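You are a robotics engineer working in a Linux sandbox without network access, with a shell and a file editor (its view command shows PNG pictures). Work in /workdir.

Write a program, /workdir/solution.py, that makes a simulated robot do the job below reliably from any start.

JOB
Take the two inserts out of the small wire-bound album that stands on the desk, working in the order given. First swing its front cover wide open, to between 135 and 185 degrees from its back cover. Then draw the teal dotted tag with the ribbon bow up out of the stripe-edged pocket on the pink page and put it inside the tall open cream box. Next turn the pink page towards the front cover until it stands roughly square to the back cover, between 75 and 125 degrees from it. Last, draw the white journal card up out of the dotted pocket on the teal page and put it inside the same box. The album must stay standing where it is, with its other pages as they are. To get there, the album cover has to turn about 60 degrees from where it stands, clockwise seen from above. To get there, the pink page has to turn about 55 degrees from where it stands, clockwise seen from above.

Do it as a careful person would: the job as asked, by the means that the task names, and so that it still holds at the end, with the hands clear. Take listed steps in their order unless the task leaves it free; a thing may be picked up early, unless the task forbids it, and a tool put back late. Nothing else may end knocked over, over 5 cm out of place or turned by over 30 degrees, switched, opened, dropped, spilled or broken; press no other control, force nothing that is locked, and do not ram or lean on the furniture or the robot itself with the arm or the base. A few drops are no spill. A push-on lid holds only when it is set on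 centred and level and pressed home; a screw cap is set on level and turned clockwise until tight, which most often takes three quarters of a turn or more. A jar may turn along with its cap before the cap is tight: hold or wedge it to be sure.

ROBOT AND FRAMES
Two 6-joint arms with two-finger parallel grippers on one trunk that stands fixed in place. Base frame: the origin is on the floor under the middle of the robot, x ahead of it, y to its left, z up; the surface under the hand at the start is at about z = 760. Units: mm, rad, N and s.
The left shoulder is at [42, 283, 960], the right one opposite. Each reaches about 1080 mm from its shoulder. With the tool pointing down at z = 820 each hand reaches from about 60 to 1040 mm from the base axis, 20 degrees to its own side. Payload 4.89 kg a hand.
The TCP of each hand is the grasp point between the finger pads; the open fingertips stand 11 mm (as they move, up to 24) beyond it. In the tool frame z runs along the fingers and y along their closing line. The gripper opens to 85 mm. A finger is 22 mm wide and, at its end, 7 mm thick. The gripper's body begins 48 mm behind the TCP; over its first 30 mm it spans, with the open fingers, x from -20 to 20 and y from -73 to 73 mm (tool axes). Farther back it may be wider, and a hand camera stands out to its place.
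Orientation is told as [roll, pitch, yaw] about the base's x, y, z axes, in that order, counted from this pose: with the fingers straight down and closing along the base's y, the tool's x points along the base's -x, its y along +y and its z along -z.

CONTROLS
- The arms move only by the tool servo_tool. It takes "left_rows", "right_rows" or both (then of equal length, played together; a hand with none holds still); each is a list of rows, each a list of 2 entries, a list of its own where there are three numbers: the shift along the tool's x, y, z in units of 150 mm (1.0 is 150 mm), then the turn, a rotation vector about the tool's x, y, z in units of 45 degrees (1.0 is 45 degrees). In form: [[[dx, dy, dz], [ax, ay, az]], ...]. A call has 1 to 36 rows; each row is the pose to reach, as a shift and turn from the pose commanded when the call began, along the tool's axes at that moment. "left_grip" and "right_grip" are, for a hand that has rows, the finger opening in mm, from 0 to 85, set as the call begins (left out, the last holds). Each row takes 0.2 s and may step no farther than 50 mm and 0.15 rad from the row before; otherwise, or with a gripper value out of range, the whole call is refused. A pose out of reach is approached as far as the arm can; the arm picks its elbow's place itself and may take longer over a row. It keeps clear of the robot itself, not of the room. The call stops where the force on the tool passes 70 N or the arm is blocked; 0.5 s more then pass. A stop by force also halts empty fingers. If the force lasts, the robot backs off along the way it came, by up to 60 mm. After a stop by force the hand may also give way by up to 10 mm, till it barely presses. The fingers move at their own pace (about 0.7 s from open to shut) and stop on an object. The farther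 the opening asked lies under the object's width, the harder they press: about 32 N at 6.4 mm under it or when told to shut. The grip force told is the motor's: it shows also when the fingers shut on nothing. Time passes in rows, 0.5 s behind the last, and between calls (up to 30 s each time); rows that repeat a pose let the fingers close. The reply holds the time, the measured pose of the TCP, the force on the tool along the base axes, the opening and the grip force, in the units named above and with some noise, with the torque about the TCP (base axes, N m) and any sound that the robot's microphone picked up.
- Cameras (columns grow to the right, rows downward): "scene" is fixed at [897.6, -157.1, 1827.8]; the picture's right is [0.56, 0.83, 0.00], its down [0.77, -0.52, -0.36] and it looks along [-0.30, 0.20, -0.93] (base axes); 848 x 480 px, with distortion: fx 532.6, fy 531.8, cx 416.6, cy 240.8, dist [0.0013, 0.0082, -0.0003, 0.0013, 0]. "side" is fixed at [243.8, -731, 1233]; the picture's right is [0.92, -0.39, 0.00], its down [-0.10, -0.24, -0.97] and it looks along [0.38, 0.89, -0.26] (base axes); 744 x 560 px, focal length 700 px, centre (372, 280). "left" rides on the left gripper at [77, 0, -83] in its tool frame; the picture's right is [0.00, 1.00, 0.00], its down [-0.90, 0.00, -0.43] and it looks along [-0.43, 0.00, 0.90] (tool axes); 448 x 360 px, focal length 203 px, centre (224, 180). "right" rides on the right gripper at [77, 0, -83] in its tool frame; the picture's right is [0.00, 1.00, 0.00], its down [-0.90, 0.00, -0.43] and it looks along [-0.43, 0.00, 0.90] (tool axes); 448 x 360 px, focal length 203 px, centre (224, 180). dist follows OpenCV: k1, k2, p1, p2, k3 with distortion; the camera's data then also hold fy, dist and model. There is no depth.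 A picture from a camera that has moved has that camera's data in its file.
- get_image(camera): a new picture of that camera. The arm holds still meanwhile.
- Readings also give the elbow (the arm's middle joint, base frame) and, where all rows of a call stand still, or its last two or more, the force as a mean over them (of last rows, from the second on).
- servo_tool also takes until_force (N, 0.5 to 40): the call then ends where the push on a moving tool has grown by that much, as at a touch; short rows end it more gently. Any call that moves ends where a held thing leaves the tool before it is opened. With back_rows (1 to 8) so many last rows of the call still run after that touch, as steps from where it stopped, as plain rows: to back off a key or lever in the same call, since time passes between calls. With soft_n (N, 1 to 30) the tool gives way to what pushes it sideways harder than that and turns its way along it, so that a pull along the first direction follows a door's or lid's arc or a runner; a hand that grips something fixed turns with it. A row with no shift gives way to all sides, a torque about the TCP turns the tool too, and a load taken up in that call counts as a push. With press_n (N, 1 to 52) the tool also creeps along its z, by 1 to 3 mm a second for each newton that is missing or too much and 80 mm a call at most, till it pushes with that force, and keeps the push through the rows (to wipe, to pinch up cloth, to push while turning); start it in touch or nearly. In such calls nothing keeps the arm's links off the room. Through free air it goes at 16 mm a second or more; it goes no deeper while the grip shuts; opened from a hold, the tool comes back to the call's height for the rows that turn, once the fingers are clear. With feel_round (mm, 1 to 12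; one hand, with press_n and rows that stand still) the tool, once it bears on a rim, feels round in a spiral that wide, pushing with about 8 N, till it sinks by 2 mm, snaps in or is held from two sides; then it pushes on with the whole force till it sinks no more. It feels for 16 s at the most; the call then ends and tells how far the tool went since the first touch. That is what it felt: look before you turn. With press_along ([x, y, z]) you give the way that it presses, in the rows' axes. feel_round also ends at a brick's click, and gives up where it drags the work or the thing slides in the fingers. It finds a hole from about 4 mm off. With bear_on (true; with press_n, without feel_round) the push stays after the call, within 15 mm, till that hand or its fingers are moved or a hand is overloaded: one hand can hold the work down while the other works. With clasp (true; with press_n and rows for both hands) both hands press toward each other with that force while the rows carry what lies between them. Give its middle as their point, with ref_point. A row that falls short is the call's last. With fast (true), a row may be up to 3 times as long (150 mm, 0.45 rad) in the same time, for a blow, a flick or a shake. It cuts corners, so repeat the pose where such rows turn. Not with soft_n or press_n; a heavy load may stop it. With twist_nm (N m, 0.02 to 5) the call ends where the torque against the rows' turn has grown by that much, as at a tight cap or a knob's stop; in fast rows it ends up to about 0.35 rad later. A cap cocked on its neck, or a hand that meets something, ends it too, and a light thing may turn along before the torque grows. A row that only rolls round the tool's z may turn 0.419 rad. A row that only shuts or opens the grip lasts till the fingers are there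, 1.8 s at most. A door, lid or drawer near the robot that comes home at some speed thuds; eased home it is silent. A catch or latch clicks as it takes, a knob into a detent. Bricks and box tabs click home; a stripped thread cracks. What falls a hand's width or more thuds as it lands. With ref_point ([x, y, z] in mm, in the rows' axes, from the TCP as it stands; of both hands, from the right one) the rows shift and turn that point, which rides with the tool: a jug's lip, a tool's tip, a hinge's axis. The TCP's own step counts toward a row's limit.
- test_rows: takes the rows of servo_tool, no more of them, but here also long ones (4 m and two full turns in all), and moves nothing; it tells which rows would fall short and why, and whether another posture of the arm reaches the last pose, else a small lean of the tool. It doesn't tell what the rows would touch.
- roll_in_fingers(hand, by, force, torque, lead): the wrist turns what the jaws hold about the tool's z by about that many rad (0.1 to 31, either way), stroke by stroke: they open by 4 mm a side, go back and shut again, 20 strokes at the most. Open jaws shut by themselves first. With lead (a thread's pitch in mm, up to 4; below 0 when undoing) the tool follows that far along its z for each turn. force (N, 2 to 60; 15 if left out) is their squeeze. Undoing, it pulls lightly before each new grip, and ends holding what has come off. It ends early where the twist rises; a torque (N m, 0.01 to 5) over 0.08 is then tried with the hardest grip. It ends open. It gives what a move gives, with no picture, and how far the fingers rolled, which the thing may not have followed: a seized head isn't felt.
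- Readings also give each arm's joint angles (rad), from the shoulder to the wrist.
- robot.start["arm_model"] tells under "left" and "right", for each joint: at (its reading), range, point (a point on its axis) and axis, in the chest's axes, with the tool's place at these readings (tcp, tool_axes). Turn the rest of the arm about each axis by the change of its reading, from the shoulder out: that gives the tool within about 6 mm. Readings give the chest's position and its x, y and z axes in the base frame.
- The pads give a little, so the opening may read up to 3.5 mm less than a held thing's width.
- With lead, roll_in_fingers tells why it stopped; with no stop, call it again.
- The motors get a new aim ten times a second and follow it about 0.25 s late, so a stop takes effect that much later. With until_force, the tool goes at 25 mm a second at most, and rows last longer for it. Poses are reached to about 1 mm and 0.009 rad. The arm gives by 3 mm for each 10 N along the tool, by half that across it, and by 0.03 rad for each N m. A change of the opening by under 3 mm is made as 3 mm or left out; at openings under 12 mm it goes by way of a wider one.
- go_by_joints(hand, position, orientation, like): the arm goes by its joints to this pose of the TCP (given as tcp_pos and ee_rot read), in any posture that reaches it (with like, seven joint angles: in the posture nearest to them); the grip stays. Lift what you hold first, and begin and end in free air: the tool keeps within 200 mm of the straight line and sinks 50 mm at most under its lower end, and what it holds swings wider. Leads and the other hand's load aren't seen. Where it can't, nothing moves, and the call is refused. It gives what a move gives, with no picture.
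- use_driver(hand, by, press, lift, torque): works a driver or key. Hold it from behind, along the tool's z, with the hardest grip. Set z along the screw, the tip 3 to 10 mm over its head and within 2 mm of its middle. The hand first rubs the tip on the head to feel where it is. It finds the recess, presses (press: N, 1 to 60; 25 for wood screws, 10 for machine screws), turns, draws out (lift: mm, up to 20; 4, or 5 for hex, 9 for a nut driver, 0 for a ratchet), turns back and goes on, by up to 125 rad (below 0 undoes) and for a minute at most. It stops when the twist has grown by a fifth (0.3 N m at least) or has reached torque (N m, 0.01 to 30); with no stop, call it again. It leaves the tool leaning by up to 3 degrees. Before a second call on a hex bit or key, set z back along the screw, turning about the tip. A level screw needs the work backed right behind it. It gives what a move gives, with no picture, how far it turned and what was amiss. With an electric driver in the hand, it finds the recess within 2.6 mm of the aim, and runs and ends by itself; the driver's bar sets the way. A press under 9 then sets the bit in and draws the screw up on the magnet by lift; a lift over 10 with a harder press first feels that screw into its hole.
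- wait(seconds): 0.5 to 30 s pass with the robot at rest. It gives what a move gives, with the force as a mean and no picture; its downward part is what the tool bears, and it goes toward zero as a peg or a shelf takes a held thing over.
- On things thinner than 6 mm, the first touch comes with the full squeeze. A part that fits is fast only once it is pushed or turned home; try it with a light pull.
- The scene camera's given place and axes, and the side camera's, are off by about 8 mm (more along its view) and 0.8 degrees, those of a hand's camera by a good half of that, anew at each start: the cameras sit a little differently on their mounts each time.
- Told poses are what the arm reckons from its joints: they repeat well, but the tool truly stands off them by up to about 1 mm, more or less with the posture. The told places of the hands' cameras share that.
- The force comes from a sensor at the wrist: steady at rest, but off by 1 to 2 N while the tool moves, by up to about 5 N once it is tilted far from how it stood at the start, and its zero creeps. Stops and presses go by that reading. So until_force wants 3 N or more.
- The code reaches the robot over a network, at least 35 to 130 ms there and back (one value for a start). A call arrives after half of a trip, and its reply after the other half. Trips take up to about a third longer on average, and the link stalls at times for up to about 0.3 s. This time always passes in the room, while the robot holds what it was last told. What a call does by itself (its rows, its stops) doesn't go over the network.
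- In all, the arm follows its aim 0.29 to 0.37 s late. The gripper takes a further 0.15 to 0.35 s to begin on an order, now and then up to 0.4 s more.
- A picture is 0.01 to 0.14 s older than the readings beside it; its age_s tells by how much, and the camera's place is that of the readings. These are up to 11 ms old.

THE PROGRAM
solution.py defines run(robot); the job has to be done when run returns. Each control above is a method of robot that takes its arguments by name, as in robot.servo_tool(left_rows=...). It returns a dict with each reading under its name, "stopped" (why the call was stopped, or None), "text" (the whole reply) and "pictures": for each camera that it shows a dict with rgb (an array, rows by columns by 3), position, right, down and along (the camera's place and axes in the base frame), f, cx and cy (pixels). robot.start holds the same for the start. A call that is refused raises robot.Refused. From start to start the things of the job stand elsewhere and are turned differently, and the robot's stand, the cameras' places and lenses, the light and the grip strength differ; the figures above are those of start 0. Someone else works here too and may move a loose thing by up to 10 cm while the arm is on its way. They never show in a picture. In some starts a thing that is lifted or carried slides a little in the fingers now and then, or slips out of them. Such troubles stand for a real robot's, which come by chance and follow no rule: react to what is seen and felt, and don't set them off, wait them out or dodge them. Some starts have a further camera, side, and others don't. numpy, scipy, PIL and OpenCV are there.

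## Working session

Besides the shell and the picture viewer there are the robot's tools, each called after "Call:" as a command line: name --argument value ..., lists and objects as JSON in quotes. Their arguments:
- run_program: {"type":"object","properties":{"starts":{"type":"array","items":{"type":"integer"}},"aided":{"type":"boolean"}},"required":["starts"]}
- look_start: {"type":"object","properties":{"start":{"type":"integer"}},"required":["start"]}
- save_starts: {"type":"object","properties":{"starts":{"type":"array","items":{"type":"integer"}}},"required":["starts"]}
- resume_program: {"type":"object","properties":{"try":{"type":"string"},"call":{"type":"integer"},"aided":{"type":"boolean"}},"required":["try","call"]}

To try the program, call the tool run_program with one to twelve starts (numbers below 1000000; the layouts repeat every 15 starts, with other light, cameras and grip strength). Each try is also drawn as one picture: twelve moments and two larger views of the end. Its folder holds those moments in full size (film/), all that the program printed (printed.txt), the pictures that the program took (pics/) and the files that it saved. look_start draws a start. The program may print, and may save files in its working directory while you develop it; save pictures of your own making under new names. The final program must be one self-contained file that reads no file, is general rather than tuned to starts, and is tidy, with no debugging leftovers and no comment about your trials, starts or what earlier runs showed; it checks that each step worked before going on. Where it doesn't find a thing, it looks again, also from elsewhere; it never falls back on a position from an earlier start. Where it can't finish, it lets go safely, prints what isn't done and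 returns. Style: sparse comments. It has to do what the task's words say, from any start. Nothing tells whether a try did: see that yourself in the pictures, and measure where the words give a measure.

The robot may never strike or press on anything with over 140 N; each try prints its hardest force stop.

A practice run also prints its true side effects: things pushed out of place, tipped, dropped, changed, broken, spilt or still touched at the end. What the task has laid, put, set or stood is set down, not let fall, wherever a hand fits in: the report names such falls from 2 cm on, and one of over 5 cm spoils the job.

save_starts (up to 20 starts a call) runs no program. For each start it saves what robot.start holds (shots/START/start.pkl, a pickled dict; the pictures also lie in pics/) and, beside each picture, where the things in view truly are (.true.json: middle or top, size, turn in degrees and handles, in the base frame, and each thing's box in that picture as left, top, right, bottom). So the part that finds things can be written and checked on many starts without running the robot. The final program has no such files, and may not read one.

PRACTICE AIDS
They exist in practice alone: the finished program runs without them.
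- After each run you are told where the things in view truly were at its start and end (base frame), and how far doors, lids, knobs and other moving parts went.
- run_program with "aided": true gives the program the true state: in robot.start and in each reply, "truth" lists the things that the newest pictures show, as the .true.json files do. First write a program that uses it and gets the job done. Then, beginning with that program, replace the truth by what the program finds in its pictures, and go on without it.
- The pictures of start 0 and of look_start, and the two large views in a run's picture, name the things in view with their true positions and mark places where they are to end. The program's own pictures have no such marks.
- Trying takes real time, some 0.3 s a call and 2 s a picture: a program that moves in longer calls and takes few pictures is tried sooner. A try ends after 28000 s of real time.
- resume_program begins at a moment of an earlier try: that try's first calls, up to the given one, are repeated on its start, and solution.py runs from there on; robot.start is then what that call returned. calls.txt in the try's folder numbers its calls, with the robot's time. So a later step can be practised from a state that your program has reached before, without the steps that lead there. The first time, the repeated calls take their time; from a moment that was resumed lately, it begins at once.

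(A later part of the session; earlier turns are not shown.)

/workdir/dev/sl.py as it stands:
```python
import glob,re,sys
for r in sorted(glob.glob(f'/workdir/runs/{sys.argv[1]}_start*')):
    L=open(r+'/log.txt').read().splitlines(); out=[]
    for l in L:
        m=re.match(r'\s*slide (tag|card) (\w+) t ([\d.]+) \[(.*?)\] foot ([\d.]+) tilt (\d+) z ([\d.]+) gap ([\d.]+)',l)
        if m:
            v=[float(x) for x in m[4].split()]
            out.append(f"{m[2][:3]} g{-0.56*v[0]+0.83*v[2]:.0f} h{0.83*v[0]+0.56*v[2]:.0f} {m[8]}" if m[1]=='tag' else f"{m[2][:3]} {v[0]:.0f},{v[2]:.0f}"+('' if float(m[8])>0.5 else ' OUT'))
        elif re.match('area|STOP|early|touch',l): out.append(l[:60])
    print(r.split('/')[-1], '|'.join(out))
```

Call:
run_program --starts '[76,77,78,79,80,81,82,83,84,85,87,88]' --aided true

```text
start 76: the program ran to its end; ended at 290 s after 143 calls; force stops 0; side effects: none; picture: runs/041_start76/film.png
truly, at the start (base frame, mm): album cover middle [826.0, 135.0, 822.0], turned to 100.0 degrees (shut 0.0, open 194.0); dotted tag middle [890.0, 81.0, 840.0], turned -125.0 degrees; photo box middle [504.0, -192.0, 848.0], turned 113.0 degrees; pink page middle [875.0, 56.0, 820.0], turned to 45.0 degrees (shut 0.0, open 186.0); journal card middle [937.0, 1.0, 848.0], turned -86.0 degrees
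truly, at the end (base frame, mm): album cover middle [863.0, 209.0, 822.0], turned to 148.9 degrees (shut 0.0, open 194.0); dotted tag middle [475.0, -163.0, 766.0], turned 32.0 degrees; photo box middle [504.0, -192.0, 848.0], turned 113.0 degrees; pink page middle [835.0, 129.0, 820.0], turned to 100.0 degrees (shut 0.0, open 186.0); journal card middle [519.0, -236.0, 766.0], turned 24.0 degrees; scrapbook layout middle [1055.0, -85.0, 913.0], turned -90.0 degrees; teal page middle [937.0, 32.0, 823.0], turned to 6.3 degrees (shut 0.0, open 182.0); gold dotted page middle [946.0, 34.0, 826.0], turned to 2.4 degrees (shut 0.0, open 178.0); scrapbook album middle [944.0, 38.0, 822.0], turned -90.0 degrees; lid middle [996.0, -340.0, 856.0], turned -112.0 degrees; glue stick middle [1160.0, -60.0, 1231.0], turned -90.0 degrees; glue stick cap middle [1160.0, -60.0, 1271.0], turned -90.0 degrees; pencil middle [1150.0, 80.0, 1194.0], turned -84.0 degrees; white paint bottle middle [996.0, -340.0, 810.0], turned -112.0 degrees; buttons drawer middle [1221.0, -152.0, 1109.0], slid to 0.0 (shut 0.0, open 240.0); lid middle [1012.0, -386.0, 856.0], turned -80.0 degrees
truly, parts that move: album cover turns from 0 (shut) to 194 (open) degrees: 100 at the start, 100 to 149 on the way, 148.9 at the end; pink page turns from 0 (shut) to 186 (open) degrees: 45 at the start, 44.7 to 100 on the way, 100 at the end; teal page turns from 0 (shut) to 182 (open) degrees: 6.8 at the start, 6.2 to 6.8 on the way, 6.3 at the end; gold dotted page turns from 0 (shut) to 178 (open) degrees: 3.2 at the start, 2.4 to 3.2 on the way, 2.4 at the end; clips drawer slides from 0 (shut) to 240 (open) mm: -0 at the start, -0 to -0 on the way, -0 at the end; gold drawer slides from 0 (shut) to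 240 (open) mm: 0 at the start, 0 to 0 on the way, 0 at the end; twine drawer slides from 0 (shut) to 240 (open) mm: 0 at the start, 0 to 0 on the way, 0 at the end; brads drawer slides from 0 (shut) to 240 (open) mm: -0 at the start, -0 to -0 on the way, -0 at the end

start 77: the program ran to its end; ended at 289 s after 145 calls; force stops 0; side effects: none; picture: runs/041_start77/film.png
truly, at the start (base frame, mm): album cover middle [826.0, 135.0, 822.0], turned to 100.0 degrees (shut 0.0, open 194.0); dotted tag middle [890.0, 80.0, 840.0], turned -125.0 degrees; photo box middle [518.0, -291.0, 848.0], turned 124.0 degrees; pink page middle [875.0, 55.0, 820.0], turned to 45.0 degrees (shut 0.0, open 186.0); journal card middle [937.0, 1.0, 848.0], turned -86.0 degrees
truly, at the end (base frame, mm): album cover middle [863.0, 209.0, 822.0], turned to 149.1 degrees (shut 0.0, open 194.0); dotted tag middle [481.0, -268.0, 766.0], turned 41.0 degrees; photo box middle [518.0, -291.0, 848.0], turned 124.0 degrees; pink page middle [835.0, 129.0, 820.0], turned to 100.3 degrees (shut 0.0, open 186.0); journal card middle [543.0, -330.0, 766.0], turned -145.0 degrees; scrapbook layout middle [1055.0, -85.0, 913.0], turned -90.0 degrees; teal page middle [936.0, 31.0, 823.0], turned to 6.8 degrees (shut 0.0, open 182.0); gold dotted page middle [946.0, 34.0, 826.0], turned to 2.6 degrees (shut 0.0, open 178.0); scrapbook album middle [944.0, 38.0, 822.0], turned -89.0 degrees; lid middle [996.0, -340.0, 856.0], turned -112.0 degrees; glue stick middle [1160.0, -60.0, 1231.0], turned -90.0 degrees; glue stick cap middle [1160.0, -60.0, 1271.0], turned -90.0 degrees; pencil middle [1150.0, 80.0, 1194.0], turned -84.0 degrees; white paint bottle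 middle [996.0, -340.0, 810.0], turned -112.0 degrees; buttons drawer middle [1221.0, -152.0, 1109.0], slid to 0.0 (shut 0.0, open 240.0); brads drawer middle [1221.0, -152.0, 1009.0], slid to -0.0 (shut 0.0, open 240.0)
truly, parts that move: album cover turns from 0 (shut) to 194 (open) degrees: 100 at the start, 100 to 149.3 on the way, 149.1 at the end; pink page turns from 0 (shut) to 186 (open) degrees: 45 at the start, 45 to 100.3 on the way, 100.3 at the end; teal page turns from 0 (shut) to 182 (open) degrees: 6.8 at the start, 6.5 to 7.3 on the way, 6.8 at the end; gold dotted page turns from 0 (shut) to 178 (open) degrees: 3.2 at the start, 2.6 to 3.2 on the way, 2.6 at the end; clips drawer slides from 0 (shut) to 240 (open) mm: -0 at the start, -0 to -0 on the way, -0 at the end; gold drawer slides from 0 (shut) to 240 (open) mm: 0 at the start, 0 to 0 on the way, 0 at the end; twine drawer slides from 0 (shut) to 240 (open) mm: 0 at the start, 0 to 0 on the way, 0 at the end; brads drawer slides from 0 (shut) to 240 (open) mm: -0 at the start, -0 to -0 on the way, -0 at the end

start 78: the program ran to its end; ended at 276 s after 143 calls; force stops 0; side effects: none; picture: runs/041_start78/film.png
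truly, at the start (base frame, mm): album cover middle [776.0, 135.0, 822.0], turned to 100.0 degrees (shut 0.0, open 194.0); dotted tag middle [840.0, 81.0, 840.0], turned -125.0 degrees; photo box middle [626.0, -67.0, 848.0], turned 155.0 degrees; pink page middle [825.0, 56.0, 820.0], turned to 45.0 degrees (shut 0.0, open 186.0); journal card middle [887.0, 1.0, 848.0], turned -86.0 degrees
truly, at the end (base frame, mm): album cover middle [813.0, 209.0, 822.0], turned to 149.1 degrees (shut 0.0, open 194.0); dotted tag middle [599.0, -35.0, 765.0], turned -126.0 degrees; photo box middle [626.0, -67.0, 848.0], turned 155.0 degrees; pink page middle [785.0, 130.0, 820.0], turned to 100.1 degrees (shut 0.0, open 186.0); journal card middle [664.0, -95.0, 766.0], turned -115.0 degrees; scrapbook layout middle [1005.0, -85.0, 913.0], turned -90.0 degrees; teal page middle [886.0, 32.0, 823.0], turned to 6.7 degrees (shut 0.0, open 182.0); gold dotted page middle [897.0, 34.0, 826.0], turned to 2.2 degrees (shut 0.0, open 178.0); scrapbook album middle [894.0, 38.0, 822.0], turned -89.0 degrees; lid middle [946.0, -340.0, 856.0], turned -112.0 degrees; glue stick middle [1110.0, -60.0, 1231.0], turned -90.0 degrees; glue stick cap middle [1110.0, -60.0, 1271.0], turned -90.0 degrees; pencil middle [1100.0, 80.0, 1194.0], turned -84.0 degrees; white paint bottle middle [946.0, -340.0, 810.0], turned -112.0 degrees; buttons drawer middle [1171.0, -152.0, 1109.0], slid to 0.0 (shut 0.0, open 240.0); lid middle [962.0, -386.0, 856.0], turned -80.0 degrees
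truly, parts that move: album cover turns from 0 (shut) to 194 (open) degrees: 100 at the start, 100 to 149.2 on the way, 149.1 at the end; pink page turns from 0 (shut) to 186 (open) degrees: 45 at the start, 45 to 100.1 on the way, 100.1 at the end; lamp shade turns from 0 (shut) to 360 (open) degrees: 0 at the start, 0 to 0 on the way, 0 at the end; teal page turns from 0 (shut) to 182 (open) degrees: 6.8 at the start, 6.2 to 6.8 on the way, 6.7 at the end; gold dotted page turns from 0 (shut) to 178 (open) degrees: 3.2 at the start, 2.2 to 3.2 on the way, 2.2 at the end; gold drawer slides from 0 (shut) to 240 (open) mm: 0 at the start, 0 to 0 on the way, 0 at the end; buttons drawer slides from 0 (shut) to 240 (open) mm: 0 at the start, 0 to 0 on the way, 0 at the end; clips drawer slides from 0 (shut) to 240 (open) mm: -0 at the start, -0 to -0 on the way, -0 at the end

start 79: the program ran to its end; ended at 280 s after 143 calls; force stops 0; side effects: none; picture: runs/041_start79/film.png
truly, at the start (base frame, mm): album cover middle [826.0, 85.0, 822.0], turned to 100.0 degrees (shut 0.0, open 194.0); dotted tag middle [890.0, 30.0, 840.0], turned -125.0 degrees; photo box middle [582.0, -358.0, 848.0], turned 38.0 degrees; pink page middle [875.0, 5.0, 820.0], turned to 45.0 degrees (shut 0.0, open 186.0); journal card middle [937.0, -49.0, 848.0], turned -86.0 degrees
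truly, at the end (base frame, mm): album cover middle [862.0, 159.0, 822.0], turned to 148.8 degrees (shut 0.0, open 194.0); dotted tag middle [604.0, -323.0, 766.0], turned -43.0 degrees; photo box middle [582.0, -358.0, 848.0], turned 38.0 degrees; pink page middle [835.0, 79.0, 820.0], turned to 100.2 degrees (shut 0.0, open 186.0); journal card middle [615.0, -329.0, 766.0], turned -51.0 degrees; scrapbook layout middle [1055.0, -135.0, 913.0], turned -90.0 degrees; teal page middle [935.0, -19.0, 823.0], turned to 7.2 degrees (shut 0.0, open 182.0); gold dotted page middle [945.0, -16.0, 826.0], turned to 2.7 degrees (shut 0.0, open 178.0); scrapbook album middle [944.0, -12.0, 822.0], turned -90.0 degrees; lid middle [996.0, -390.0, 856.0], turned -112.0 degrees; glue stick middle [1160.0, -110.0, 1231.0], turned -90.0 degrees; pencil middle [1150.0, 30.0, 1194.0], turned -84.0 degrees; glue stick cap middle [1160.0, -110.0, 1271.0], turned -90.0 degrees; white paint bottle middle [996.0, -390.0, 810.0], turned -112.0 degrees; buttons drawer middle [1221.0, -202.0, 1109.0], slid to 0.0 (shut 0.0, open 240.0); lid middle [1012.0, -436.0, 856.0], turned -80.0 degrees
truly, parts that move: album cover turns from 0 (shut) to 194 (open) degrees: 100 at the start, 100 to 148.9 on the way, 148.8 at the end; pink page turns from 0 (shut) to 186 (open) degrees: 45 at the start, 45 to 100.2 on the way, 100.2 at the end; teal page turns from 0 (shut) to 182 (open) degrees: 6.8 at the start, 6.3 to 7.3 on the way, 7.2 at the end; gold dotted page turns from 0 (shut) to 178 (open) degrees: 3.2 at the start, 2.7 to 3.2 on the way, 2.7 at the end; clips drawer slides from 0 (shut) to 240 (open) mm: -0 at the start, -0 to -0 on the way, -0 at the end; gold drawer slides from 0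 (shut) to 240 (open) mm: 0 at the start, 0 to 0 on the way, 0 at the end; twine drawer slides from 0 (shut) to 240 (open) mm: 0 at the start, 0 to 0 on the way, 0 at the end; brads drawer slides from 0 (shut) to 240 (open) mm: -0 at the start, -0 to -0 on the way, -0 at the end

start 80: the program ran to its end; ended at 287 s after 143 calls; force stops 0; side effects: none; picture: runs/041_start80/film.png
truly, at the start (base frame, mm): album cover middle [826.0, 135.0, 822.0], turned to 100.0 degrees (shut 0.0, open 194.0); dotted tag middle [890.0, 80.0, 840.0], turned -125.0 degrees; photo box middle [521.0, -288.0, 848.0], turned 85.0 degrees; pink page middle [875.0, 55.0, 820.0], turned to 45.0 degrees (shut 0.0, open 186.0); journal card middle [937.0, 1.0, 848.0], turned -86.0 degrees
truly, at the end (base frame, mm): album cover middle [864.0, 210.0, 822.0], turned to 149.9 degrees (shut 0.0, open 194.0); dotted tag middle [508.0, -248.0, 766.0], turned 2.0 degrees; photo box middle [521.0, -288.0, 848.0], turned 85.0 degrees; pink page middle [835.0, 131.0, 820.0], turned to 100.8 degrees (shut 0.0, open 186.0); journal card middle [520.0, -244.0, 766.0], turned -6.0 degrees; scrapbook layout middle [1055.0, -85.0, 913.0], turned -90.0 degrees; teal page middle [936.0, 31.0, 823.0], turned to 6.7 degrees (shut 0.0, open 182.0); gold dotted page middle [946.0, 34.0, 826.0], turned to 2.5 degrees (shut 0.0, open 178.0); scrapbook album middle [944.0, 38.0, 822.0], turned -90.0 degrees; lid middle [996.0, -340.0, 856.0], turned -112.0 degrees; pencil middle [1150.0, 80.0, 1194.0], turned -84.0 degrees; white paint bottle middle [996.0, -340.0, 810.0], turned -112.0 degrees; buttons drawer middle [1221.0, -152.0, 1109.0], slid to 0.0 (shut 0.0,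 open 240.0); lid middle [1012.0, -386.0, 856.0], turned -80.0 degrees; brads drawer middle [1221.0, -152.0, 1009.0], slid to -0.0 (shut 0.0, open 240.0); marker cap middle [1199.0, 35.0, 1199.0], turned 0.0 degrees
truly, parts that move: album cover turns from 0 (shut) to 194 (open) degrees: 100 at the start, 100 to 150 on the way, 149.9 at the end; pink page turns from 0 (shut) to 186 (open) degrees: 45 at the start, 45 to 100.8 on the way, 100.8 at the end; teal page turns from 0 (shut) to 182 (open) degrees: 6.8 at the start, 6.3 to 7 on the way, 6.7 at the end; gold dotted page turns from 0 (shut) to 178 (open) degrees: 3.2 at the start, 2.5 to 3.2 on the way, 2.5 at the end; clips drawer slides from 0 (shut) to 240 (open) mm: -0 at the start, -0 to -0 on the way, -0 at the end; gold drawer slides from 0 (shut) to 240 (open) mm: 0 at the start, 0 to 0 on the way, 0 at the end; twine drawer slides from 0 (shut) to 240 (open) mm: 0 at the start, 0 to 0 on the way, 0 at the end; yellow drawer slides from 0 (shut) to 240 (open) mm: 0 at the start, 0 to 0 on the way, 0 at the end

start 81: the program ran to its end; ended at 279 s after 150 calls; force stops 0; side effects: none; picture: runs/041_start81/film.png
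truly, at the start (base frame, mm): album cover middle [826.0, 185.0, 822.0], turned to 100.0 degrees (shut 0.0, open 194.0); dotted tag middle [890.0, 130.0, 840.0], turned -125.0 degrees; photo box middle [574.0, -240.0, 848.0], turned -4.0 degrees; pink page middle [875.0, 105.0, 820.0], turned to 45.0 degrees (shut 0.0, open 186.0); journal card middle [937.0, 51.0, 848.0], turned -86.0 degrees
truly, at the end (base frame, mm): album cover middle [863.0, 259.0, 822.0], turned to 149.0 degrees (shut 0.0, open 194.0); dotted tag middle [536.0, -218.0, 765.0], turned -101.0 degrees; photo box middle [574.0, -240.0, 848.0], turned -4.0 degrees; pink page middle [835.0, 180.0, 820.0], turned to 100.8 degrees (shut 0.0, open 186.0); journal card middle [621.0, -240.0, 766.0], turned -94.0 degrees; scrapbook layout middle [1055.0, -35.0, 913.0], turned -90.0 degrees; teal page middle [932.0, 81.0, 823.0], turned to 9.1 degrees (shut 0.0, open 182.0); gold dotted page middle [946.0, 83.0, 826.0], turned to 2.2 degrees (shut 0.0, open 178.0); scrapbook album middle [944.0, 88.0, 822.0], turned -90.0 degrees; lid middle [996.0, -290.0, 856.0], turned -112.0 degrees; glue stick middle [1160.0, -10.0, 1231.0], turned -90.0 degrees; glue stick cap middle [1160.0, -10.0, 1271.0], turned -90.0 degrees; pencil middle [1150.0, 130.0, 1194.0], turned -84.0 degrees; white paint bottle middle [996.0, -290.0, 810.0], turned -112.0 degrees; lid middle [1012.0, -336.0, 856.0], turned -80.0 degrees; buttons drawer middle [1221.0, -102.0, 1109.0], slid to 0.0 (shut 0.0, open 240.0)
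truly, parts that move: album cover turns from 0 (shut) to 194 (open) degrees: 100 at the start, 100 to 149.3 on the way, 149 at the end; pink page turns from 0 (shut) to 186 (open) degrees: 45 at the start, 44.5 to 100.8 on the way, 100.8 at the end; teal page turns from 0 (shut) to 182 (open) degrees: 6.8 at the start, 6.1 to 9.3 on the way, 9.1 at the end; gold dotted page turns from 0 (shut) to 178 (open) degrees: 3.2 at the start, 2.2 to 3.2 on the way, 2.2 at the end; clips drawer slides from 0 (shut) to 240 (open) mm: -0 at the start, -0 to -0 on the way, -0 at the end; gold drawer slides from 0 (shut) to 240 (open) mm: 0 at the start, 0 to 0 on the way, 0 at the end; twine drawer slides from 0 (shut) to 240 (open) mm: 0 at the start, 0 to 0 on the way, 0 at the end; brads drawer slides from 0 (shut) to 240 (open) mm: -0 at the start, -0 to -0 on the way, -0 at the end

start 82: the program ran to its end; ended at 115 s after 63 calls; force stops 0; side effects: none; picture: runs/041_start82/film.png
truly, at the start (base frame, mm): album cover middle [776.0, 135.0, 822.0], turned to 100.0 degrees (shut 0.0, open 194.0); dotted tag middle [840.0, 80.0, 840.0], turned -125.0 degrees; photo box middle [461.0, -75.0, 848.0], turned 89.0 degrees; pink page middle [825.0, 55.0, 820.0], turned to 45.0 degrees (shut 0.0, open 186.0); journal card middle [887.0, 1.0, 848.0], turned -86.0 degrees; lamp shade middle [900.0, 434.0, 1289.0], turned to 0.0 degrees (shut 0.0, open 360.0); metal table lamp middle [900.0, 434.0, 1081.0], turned -90.0 degrees
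truly, at the end (base frame, mm): album cover middle [813.0, 209.0, 822.0], turned to 148.6 degrees (shut 0.0, open 194.0); dotted tag middle [715.0, -8.0, 762.0], turned -55.0 degrees; photo box middle [461.0, -75.0, 848.0], turned 89.0 degrees; pink page middle [822.0, 57.0, 820.0], turned to 46.8 degrees (shut 0.0, open 186.0); journal card middle [887.0, 1.0, 848.0], turned -86.0 degrees; lamp shade middle [900.0, 434.0, 1289.0], turned to 0.0 degrees (shut 0.0, open 360.0); metal table lamp middle [900.0, 434.0, 1081.0], turned -90.0 degrees
truly, parts that move: album cover turns from 0 (shut) to 194 (open) degrees: 100 at the start, 100 to 148.7 on the way, 148.6 at the end; pink page turns from 0 (shut) to 186 (open) degrees: 45 at the start, 45 to 47 on the way, 46.8 at the end; lamp shade turns from 0 (shut) to 360 (open) degrees: 0 at the start, 0 to 0 on the way, 0 at the end; teal page turns from 0 (shut) to 182 (open) degrees: 6.8 at the start, 6.6 to 6.8 on the way, 6.6 at the end; gold dotted page turns from 0 (shut) to 178 (open) degrees: 3.2 at the start, 3.1 to 3.2 on the way, 3.1 at the end; gold drawer slides from 0 (shut) to 240 (open) mm: 0 at the start, 0 to 0 on the way, 0 at the end; buttons drawer slides from 0 (shut) to 240 (open) mm: 0 at the start, 0 to 0 on the way, 0 at the end; clips drawer slides from 0 (shut) to 240 (open) mm: -0 at the start, -0 to -0 on the way, -0 at the end
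Stopped because the tag fell out of the fingers. Not done: putting the tag in the box; turning the pink page; putting the journal card in the box; checking the leaves at the end.

start 83: the program ran to its end; ended at 277 s after 143 calls; force stops 0; side effects: none; picture: runs/041_start83/film.png
truly, at the start (base frame, mm): album cover middle [776.0, 185.0, 822.0], turned to 100.0 degrees (shut 0.0, open 194.0); dotted tag middle [840.0, 131.0, 840.0], turned -125.0 degrees; photo box middle [640.0, -17.0, 848.0], turned -49.0 degrees; pink page middle [825.0, 106.0, 820.0], turned to 45.0 degrees (shut 0.0, open 186.0); journal card middle [887.0, 51.0, 848.0], turned -86.0 degrees; lamp shade middle [900.0, 484.0, 1289.0], turned to 0.0 degrees (shut 0.0, open 360.0); metal table lamp middle [900.0, 484.0, 1081.0], turned -90.0 degrees
truly, at the end (base frame, mm): album cover middle [813.0, 259.0, 822.0], turned to 149.1 degrees (shut 0.0, open 194.0); dotted tag middle [626.0, 22.0, 765.0], turned -148.0 degrees; photo box middle [640.0, -17.0, 848.0], turned -49.0 degrees; pink page middle [785.0, 179.0, 820.0], turned to 99.9 degrees (shut 0.0, open 186.0); journal card middle [671.0, -52.0, 766.0], turned 41.0 degrees; scrapbook layout middle [1005.0, -35.0, 913.0], turned -90.0 degrees; teal page middle [886.0, 81.0, 823.0], turned to 6.8 degrees (shut 0.0, open 182.0); gold dotted page middle [896.0, 84.0, 826.0], turned to 2.6 degrees (shut 0.0, open 178.0); scrapbook album middle [894.0, 88.0, 822.0], turned -89.0 degrees; lid middle [946.0, -290.0, 856.0], turned -112.0 degrees; glue stick middle [1110.0, -10.0, 1231.0], turned -90.0 degrees; glue stick cap middle [1110.0, -10.0, 1271.0], turned -90.0 degrees; pencil middle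 [1100.0, 130.0, 1194.0], turned -84.0 degrees; white paint bottle middle [946.0, -290.0, 810.0], turned -112.0 degrees; buttons drawer middle [1171.0, -102.0, 1109.0], slid to 0.0 (shut 0.0, open 240.0); lid middle [962.0, -336.0, 856.0], turned -80.0 degrees
truly, parts that move: album cover turns from 0 (shut) to 194 (open) degrees: 100 at the start, 100 to 149.2 on the way, 149.1 at the end; pink page turns from 0 (shut) to 186 (open) degrees: 45 at the start, 45 to 99.9 on the way, 99.9 at the end; lamp shade turns from 0 (shut) to 360 (open) degrees: 0 at the start, 0 to 0 on the way, 0 at the end; teal page turns from 0 (shut) to 182 (open) degrees: 6.8 at the start, 6.4 to 7 on the way, 6.8 at the end; gold dotted page turns from 0 (shut) to 178 (open) degrees: 3.2 at the start, 2.6 to 3.2 on the way, 2.6 at the end; buttons drawer slides from 0 (shut) to 240 (open) mm: 0 at the start, 0 to 0 on the way, 0 at the end; gold drawer slides from 0 (shut) to 240 (open) mm: 0 at the start, 0 to 0 on the way, 0 at the end; clips drawer slides from 0 (shut) to 240 (open) mm: -0 at the start, -0 to -0 on the way, -0 at the end

start 84: the program ran to its end; ended at 296 s after 153 calls; force stops 0; side effects: none; picture: runs/041_start84/film.png
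truly, at the start (base frame, mm): album cover middle [776.0, 85.0, 822.0], turned to 100.0 degrees (shut 0.0, open 194.0); dotted tag middle [840.0, 30.0, 840.0], turned -125.0 degrees; photo box middle [534.0, -546.0, 848.0], turned 120.0 degrees; pink page middle [825.0, 5.0, 820.0], turned to 45.0 degrees (shut 0.0, open 186.0); journal card middle [887.0, -49.0, 848.0], turned -86.0 degrees; lamp shade middle [900.0, 384.0, 1289.0], turned to 0.0 degrees (shut 0.0, open 360.0)
truly, at the end (base frame, mm): album cover middle [814.0, 160.0, 822.0], turned to 150.1 degrees (shut 0.0, open 194.0); dotted tag middle [530.0, -504.0, 765.0], turned -158.0 degrees; photo box middle [534.0, -546.0, 848.0], turned 120.0 degrees; pink page middle [785.0, 80.0, 820.0], turned to 100.6 degrees (shut 0.0, open 186.0); journal card middle [557.0, -585.0, 766.0], turned -150.0 degrees; scrapbook layout middle [1005.0, -135.0, 913.0], turned -90.0 degrees; teal page middle [888.0, -19.0, 823.0], turned to 5.7 degrees (shut 0.0, open 182.0); gold dotted page middle [896.0, -16.0, 826.0], turned to 2.3 degrees (shut 0.0, open 178.0); scrapbook album middle [894.0, -12.0, 822.0], turned -90.0 degrees; glue stick middle [1110.0, -110.0, 1231.0], turned -90.0 degrees; lid middle [946.0, -390.0, 856.0], turned -112.0 degrees; pencil middle [1100.0, 30.0, 1194.0], turned -84.0 degrees; glue stick cap middle [1110.0, -110.0, 1271.0], turned -90.0 degrees; white paint bottle middle [946.0, -390.0, 810.0], turned -112.0 degrees; buttons drawer middle [1171.0, -202.0, 1109.0], slid to 0.0 (shut 0.0, open 240.0); lamp shade middle [900.0, 384.0, 1289.0], turned to 0.0 degrees (shut 0.0, open 360.0)
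truly, parts that move: album cover turns from 0 (shut) to 194 (open) degrees: 100 at the start, 100 to 150.1 on the way, 150.1 at the end; pink page turns from 0 (shut) to 186 (open) degrees: 45 at the start, 44.8 to 100.6 on the way, 100.6 at the end; lamp shade turns from 0 (shut) to 360 (open) degrees: 0 at the start, 0 to 0 on the way, 0 at the end; teal page turns from 0 (shut) to 182 (open) degrees: 6.8 at the start, 5.7 to 6.8 on the way, 5.7 at the end; gold dotted page turns from 0 (shut) to 178 (open) degrees: 3.2 at the start, 2.3 to 3.2 on the way, 2.3 at the end; gold drawer slides from 0 (shut) to 240 (open) mm: 0 at the start, 0 to 0 on the way, 0 at the end; clips drawer slides from 0 (shut) to 240 (open) mm: -0 at the start, -0 to -0 on the way, -0 at the end; twine drawer slides from 0 (shut) to 240 (open) mm: 0 at the start, 0 to 0 on the way, 0 at the end

start 85: the program ran to its end; ended at 303 s after 162 calls; force stops 0; side effects: none; picture: runs/041_start85/film.png
truly, at the start (base frame, mm): album cover middle [876.0, 135.0, 822.0], turned to 100.0 degrees (shut 0.0, open 194.0); dotted tag middle [940.0, 81.0, 840.0], turned -125.0 degrees; photo box middle [557.0, -216.0, 848.0], turned 68.0 degrees; pink page middle [925.0, 56.0, 820.0], turned to 45.0 degrees (shut 0.0, open 186.0); journal card middle [987.0, 1.0, 848.0], turned -86.0 degrees
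truly, at the end (base frame, mm): album cover middle [912.0, 208.0, 822.0], turned to 148.9 degrees (shut 0.0, open 194.0); dotted tag middle [561.0, -175.0, 766.0], turned -15.0 degrees; photo box middle [557.0, -216.0, 848.0], turned 68.0 degrees; pink page middle [885.0, 130.0, 820.0], turned to 101.0 degrees (shut 0.0, open 186.0); journal card middle [573.0, -173.0, 766.0], turned -22.0 degrees; teal page middle [984.0, 31.0, 823.0], turned to 8.4 degrees (shut 0.0, open 182.0); scrapbook layout middle [1105.0, -85.0, 913.0], turned -90.0 degrees; gold dotted page middle [997.0, 34.0, 826.0], turned to 2.9 degrees (shut 0.0, open 178.0); scrapbook album middle [995.0, 38.0, 822.0], turned -89.0 degrees; lid middle [1046.0, -340.0, 856.0], turned -112.0 degrees; glue stick middle [1210.0, -60.0, 1231.0], turned -90.0 degrees; blank chipboard tag middle [838.0, -390.0, 764.0], turned -87.0 degrees; white paint bottle middle [1046.0, -340.0, 810.0], turned -112.0 degrees; glue stick cap middle [1210.0, -60.0, 1271.0], turned -90.0 degrees; lid middle [1062.0, -386.0, 856.0], turned -80.0 degrees; pencil middle [1200.0, 80.0, 1194.0], turned -84.0 degrees
truly, parts that move: album cover turns from 0 (shut) to 194 (open) degrees: 100 at the start, 100 to 148.9 on the way, 148.9 at the end; pink page turns from 0 (shut) to 186 (open) degrees: 45 at the start, 45 to 101 on the way, 101 at the end; teal page turns from 0 (shut) to 182 (open) degrees: 6.8 at the start, 6.5 to 15.1 on the way, 8.4 at the end; gold dotted page turns from 0 (shut) to 178 (open) degrees: 3.2 at the start, 2.5 to 3.2 on the way, 2.9 at the end; clips drawer slides from 0 (shut) to 240 (open) mm: -0 at the start, -0 to -0 on the way, -0 at the end; gold drawer slides from 0 (shut) to 240 (open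) mm: 0 at the start, 0 to 0 on the way, 0 at the end; twine drawer slides from 0 (shut) to 240 (open) mm: 0 at the start, 0 to 0 on the way, 0 at the end; brads drawer slides from 0 (shut) to 240 (open) mm: -0 at the start, -0 to -0 on the way, -0 at the end

start 87: the program ran to its end; ended at 298 s after 157 calls; force stops 0; side effects: none; picture: runs/041_start87/film.png
truly, at the start (base frame, mm): album cover middle [826.0, 135.0, 822.0], turned to 100.0 degrees (shut 0.0, open 194.0); dotted tag middle [890.0, 80.0, 840.0], turned -125.0 degrees; photo box middle [520.0, -195.0, 848.0], turned 138.0 degrees; pink page middle [875.0, 55.0, 820.0], turned to 45.0 degrees (shut 0.0, open 186.0); journal card middle [937.0, 1.0, 848.0], turned -86.0 degrees
truly, at the end (base frame, mm): album cover middle [864.0, 210.0, 822.0], turned to 149.6 degrees (shut 0.0, open 194.0); dotted tag middle [500.0, -160.0, 765.0], turned -141.0 degrees; photo box middle [520.0, -195.0, 848.0], turned 138.0 degrees; pink page middle [835.0, 132.0, 820.0], turned to 101.8 degrees (shut 0.0, open 186.0); journal card middle [550.0, -229.0, 766.0], turned -132.0 degrees; scrapbook layout middle [1055.0, -85.0, 913.0], turned -90.0 degrees; teal page middle [936.0, 31.0, 823.0], turned to 6.6 degrees (shut 0.0, open 182.0); gold dotted page middle [947.0, 34.0, 826.0], turned to 2.2 degrees (shut 0.0, open 178.0); scrapbook album middle [944.0, 38.0, 822.0], turned -89.0 degrees; glue stick middle [1160.0, -60.0, 1231.0], turned -90.0 degrees; lid middle [996.0, -340.0, 856.0], turned -112.0 degrees; pencil middle [1150.0, 80.0, 1194.0], turned -84.0 degrees; glue stick cap middle [1160.0, -60.0, 1271.0], turned -90.0 degrees; white paint bottle middle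 [996.0, -340.0, 810.0], turned -112.0 degrees; buttons drawer middle [1221.0, -152.0, 1109.0], slid to 0.0 (shut 0.0, open 240.0); lid middle [1012.0, -386.0, 856.0], turned -80.0 degrees
truly, parts that move: album cover turns from 0 (shut) to 194 (open) degrees: 100 at the start, 100 to 150.4 on the way, 149.6 at the end; pink page turns from 0 (shut) to 186 (open) degrees: 45 at the start, 44.9 to 101.8 on the way, 101.8 at the end; teal page turns from 0 (shut) to 182 (open) degrees: 6.8 at the start, 6.4 to 6.9 on the way, 6.6 at the end; gold dotted page turns from 0 (shut) to 178 (open) degrees: 3.2 at the start, 2.2 to 3.2 on the way, 2.2 at the end; clips drawer slides from 0 (shut) to 240 (open) mm: -0 at the start, -0 to -0 on the way, -0 at the end; gold drawer slides from 0 (shut) to 240 (open) mm: 0 at the start, 0 to 0 on the way, 0 at the end; twine drawer slides from 0 (shut) to 240 (open) mm: 0 at the start, 0 to 0 on the way, 0 at the end; brads drawer slides from 0 (shut) to 240 (open) mm: -0 at the start, -0 to -0 on the way, -0 at the end

start 88: the program ran to its end; ended at 319 s after 162 calls; force stops 0; side effects: none; picture: runs/041_start88/film.png
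truly, at the start (base frame, mm): album cover middle [876.0, 135.0, 822.0], turned to 100.0 degrees (shut 0.0, open 194.0); dotted tag middle [940.0, 81.0, 840.0], turned -125.0 degrees; photo box middle [563.0, -116.0, 848.0], turned 82.0 degrees; pink page middle [925.0, 56.0, 820.0], turned to 45.0 degrees (shut 0.0, open 186.0); journal card middle [987.0, 1.0, 848.0], turned -86.0 degrees
truly, at the end (base frame, mm): album cover middle [912.0, 208.0, 822.0], turned to 149.2 degrees (shut 0.0, open 194.0); dotted tag middle [570.0, -78.0, 766.0], turned 1.0 degrees; photo box middle [563.0, -116.0, 848.0], turned 82.0 degrees; pink page middle [885.0, 130.0, 820.0], turned to 101.7 degrees (shut 0.0, open 186.0); journal card middle [563.0, -69.0, 766.0], turned -7.0 degrees; scrapbook layout middle [1105.0, -85.0, 913.0], turned -90.0 degrees; teal page middle [983.0, 31.0, 823.0], turned to 9.2 degrees (shut 0.0, open 182.0); gold dotted page middle [997.0, 34.0, 826.0], turned to 2.7 degrees (shut 0.0, open 178.0); scrapbook album middle [995.0, 38.0, 822.0], turned -89.0 degrees; lid middle [1046.0, -340.0, 856.0], turned -112.0 degrees; glue stick middle [1210.0, -60.0, 1231.0], turned -90.0 degrees; white paint bottle middle [1046.0, -340.0, 810.0], turned -112.0 degrees; blank chipboard tag middle [838.0, -390.0, 764.0], turned -87.0 degrees; lid middle [1062.0, -386.0, 856.0], turned -80.0 degrees; pencil middle [1200.0, 80.0, 1194.0], turned -84.0 degrees
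truly, parts that move: album cover turns from 0 (shut) to 194 (open) degrees: 100 at the start, 100 to 149.2 on the way, 149.2 at the end; pink page turns from 0 (shut) to 186 (open) degrees: 45 at the start, 44.6 to 101.7 on the way, 101.7 at the end; teal page turns from 0 (shut) to 182 (open) degrees: 6.8 at the start, 6.4 to 15.8 on the way, 9.2 at the end; gold dotted page turns from 0 (shut) to 178 (open) degrees: 3.2 at the start, 2.3 to 3.2 on the way, 2.7 at the end; clips drawer slides from 0 (shut) to 240 (open) mm: -0 at the start, -0 to -0 on the way, -0 at the end; gold drawer slides from 0 (shut) to 240 (open) mm: 0 at the start, 0 to 0 on the way, 0 at the end; twine drawer slides from 0 (shut) to 240 (open) mm: 0 at the start, 0 to 0 on the way, 0 at the end; brads drawer slides from 0 (shut) to 240 (open) mm: -0 at the start, -0 to -0 on the way, -0 at the end
```

```bash
cd /workdir; python dev/sl.py 041; for r in runs/041_*; do echo $r $(grep -E "^rim" $r/log.txt | awk '{print $NF}' | tr '\n' ' ') / $(grep -E "^fine" $r/log.txt | tr -d '[]' | awk '{m=1; for(i=2;i<=NF;i++) if($i<m) m=$i; printf "%s ", m}'); done
```

```text
041_start76 pin g72 h27 3.2|lif g73 h28 3.2|lif g73 h28 3.5|che g72 h28 3.5|che g72 h27 3.5|che g72 h28 3.2|pin -26,69|pro -23,70|dee -25,43|lif -25,43|che -25,43|che -25,43|che -25,43
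041_start77 pin g72 h27 3.6|lif g72 h27 3.6|lif g72 h27 3.6|che g73 h28 3.6|che g73 h28 3.6|che g72 h28 3.6|pin -25,69|pro -22,70|dee -24,44|lif -24,44|che -24,44|che -24,44|che -24,44
041_start78 pin g73 h28 3.3|lif g72 h28 3.3|lif g72 h28 3.3|che g72 h28 3.3|che g72 h28 3.6|che g72 h28 3.6|pin -25,69|pro -23,70|dee -24,44|lif -24,44|che -29,44|che -28,44|che -28,44
041_start79 pin g72 h29 3.2|lif g72 h29 3.6|lif g72 h29 3.6|che g72 h29 3.6|che g74 h28 3.6|che g73 h28 3.6|pin -23,71|pro -22,72|dee -24,45|lif -23,45|che -23,46|che -25,44|che -25,44
041_start80 pin g73 h25 3.6|lif g73 h25 3.6|lif g73 h24 3.2|che g73 h25 3.2|che g72 h24 3.6|che g72 h26 3.2|pin -27,68|pro -23,69|dee -25,42|lif -25,41|che -25,41|che -23,42|che -24,42
041_start81 pin g72 h29 3.3|lif g72 h28 3.7|lif g73 h28 3.7|che g73 h28 3.7|che g73 h28 3.7|che g72 h29 3.7|pin -26,70|pro -22,71|dee -25,43|lif -25,43|che -25,44|che -25,43|che -24,44
041_start82 pin g71 h30 3.2|lif g72 h29 3.6|lif g71 h29 3.6|che g73 h28 3.6|che g352 h-33 0.0
041_start83 pin g73 h28 3.7|lif g73 h28 3.7|lif g73 h28 3.7|che g73 h28 3.7|che g73 h29 3.7|che g73 h29 3.7|pin -26,69|pro -22,71|dee -25,44|lif -26,43|che -25,44|che -25,43|che -25,43
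041_start84 pin g72 h28 3.2|lif g72 h28 3.2|lif g72 h27 3.2|che g72 h27 3.2|che g72 h27 3.2|che g72 h28 3.2|pin -25,69|pro -22,70|dee -24,41|lif -55,65 OUT|dee -24,43|lif -25,43|che -25,42|che -29,47|che -29,48
041_start85 pin g73 h30 3.2|lif g73 h29 3.2|lif g74 h28 3.2|che g74 h28 3.2|che g75 h29 3.2|che g74 h28 3.2|pin -24,69|pro -22,70|dee -25,43|lif -25,44|che -24,44|che -25,44|che -26,44
041_start87 pin g72 h26 3.6|lif g72 h26 3.6|lif g72 h26 3.6|che g72 h27 3.6|che g72 h26 3.6|che g77 h23 3.1|pin -27,68|pro -23,69|dee -26,42|lif -34,44|che -34,44|che -33,43|che -35,43|early touch [ 2.000e-01 -0.000e+00  2.118e+02]|che -34,44|che -34,44|che -34,44|early touch [  0.9  -0.  212.2]|che -33,45|che -33,45|che -33,46
041_start88 pin g73 h30 3.2|lif g73 h28 3.2|lif g73 h30 3.2|che g75 h27 3.2|che g74 h27 3.2|che g78 h22 3.2|pin -25,70|pro -23,73|dee -25,44|lif -25,45|che -25,45|che -26,48|che -26,48
runs/041_start76 0.57 0.51 0.56 / 0.47 0.46 0.37 0.45 0.46 0.36 0.44
runs/041_start77 0.56 0.53 0.53 / 0.55 0.52 0.43 0.52 0.52 0.42 0.53
runs/041_start78 0.68 0.63 0.62 / 0.61 0.55 0.43 0.55 0.54 0.43 0.55
runs/041_start79 0.5 0.59 0.5 / 0.5 0.45 0.41 0.46 0.46 0.38 0.47
runs/041_start80 0.51 0.53 0.5 / 0.4 0.35 0.33 0.34 0.36 0.32 0.36
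runs/041_start81 0.49 0.56 0.54 / 0.48 0.42 0.36 0.43 0.42 0.36 0.42
runs/041_start82 0.61 0.55 / 0.47 0.44 0.36
runs/041_start83 0.66 0.64 0.63 / 0.56 0.53 0.45 0.54 0.54 0.42 0.53
runs/041_start84 0.33 0.54 0.56 / 0.49 0.46 0.45 0.46 0.47 0.42 0.48
runs/041_start85 0.62 0.58 0.6 / 0.5 0.47 0.41 0.46 0.47 0.4 0.46 0.46
runs/041_start87 0.55 0.56 0.57 0.57 0.57 / 0.43 0.4 0.37 0.41 0.41 0.35 0.41
runs/041_start88 0.65 0.58 0.6 / 0.47 0.45 0.42 0.47 0.49 0.42 0.49 0.49
```

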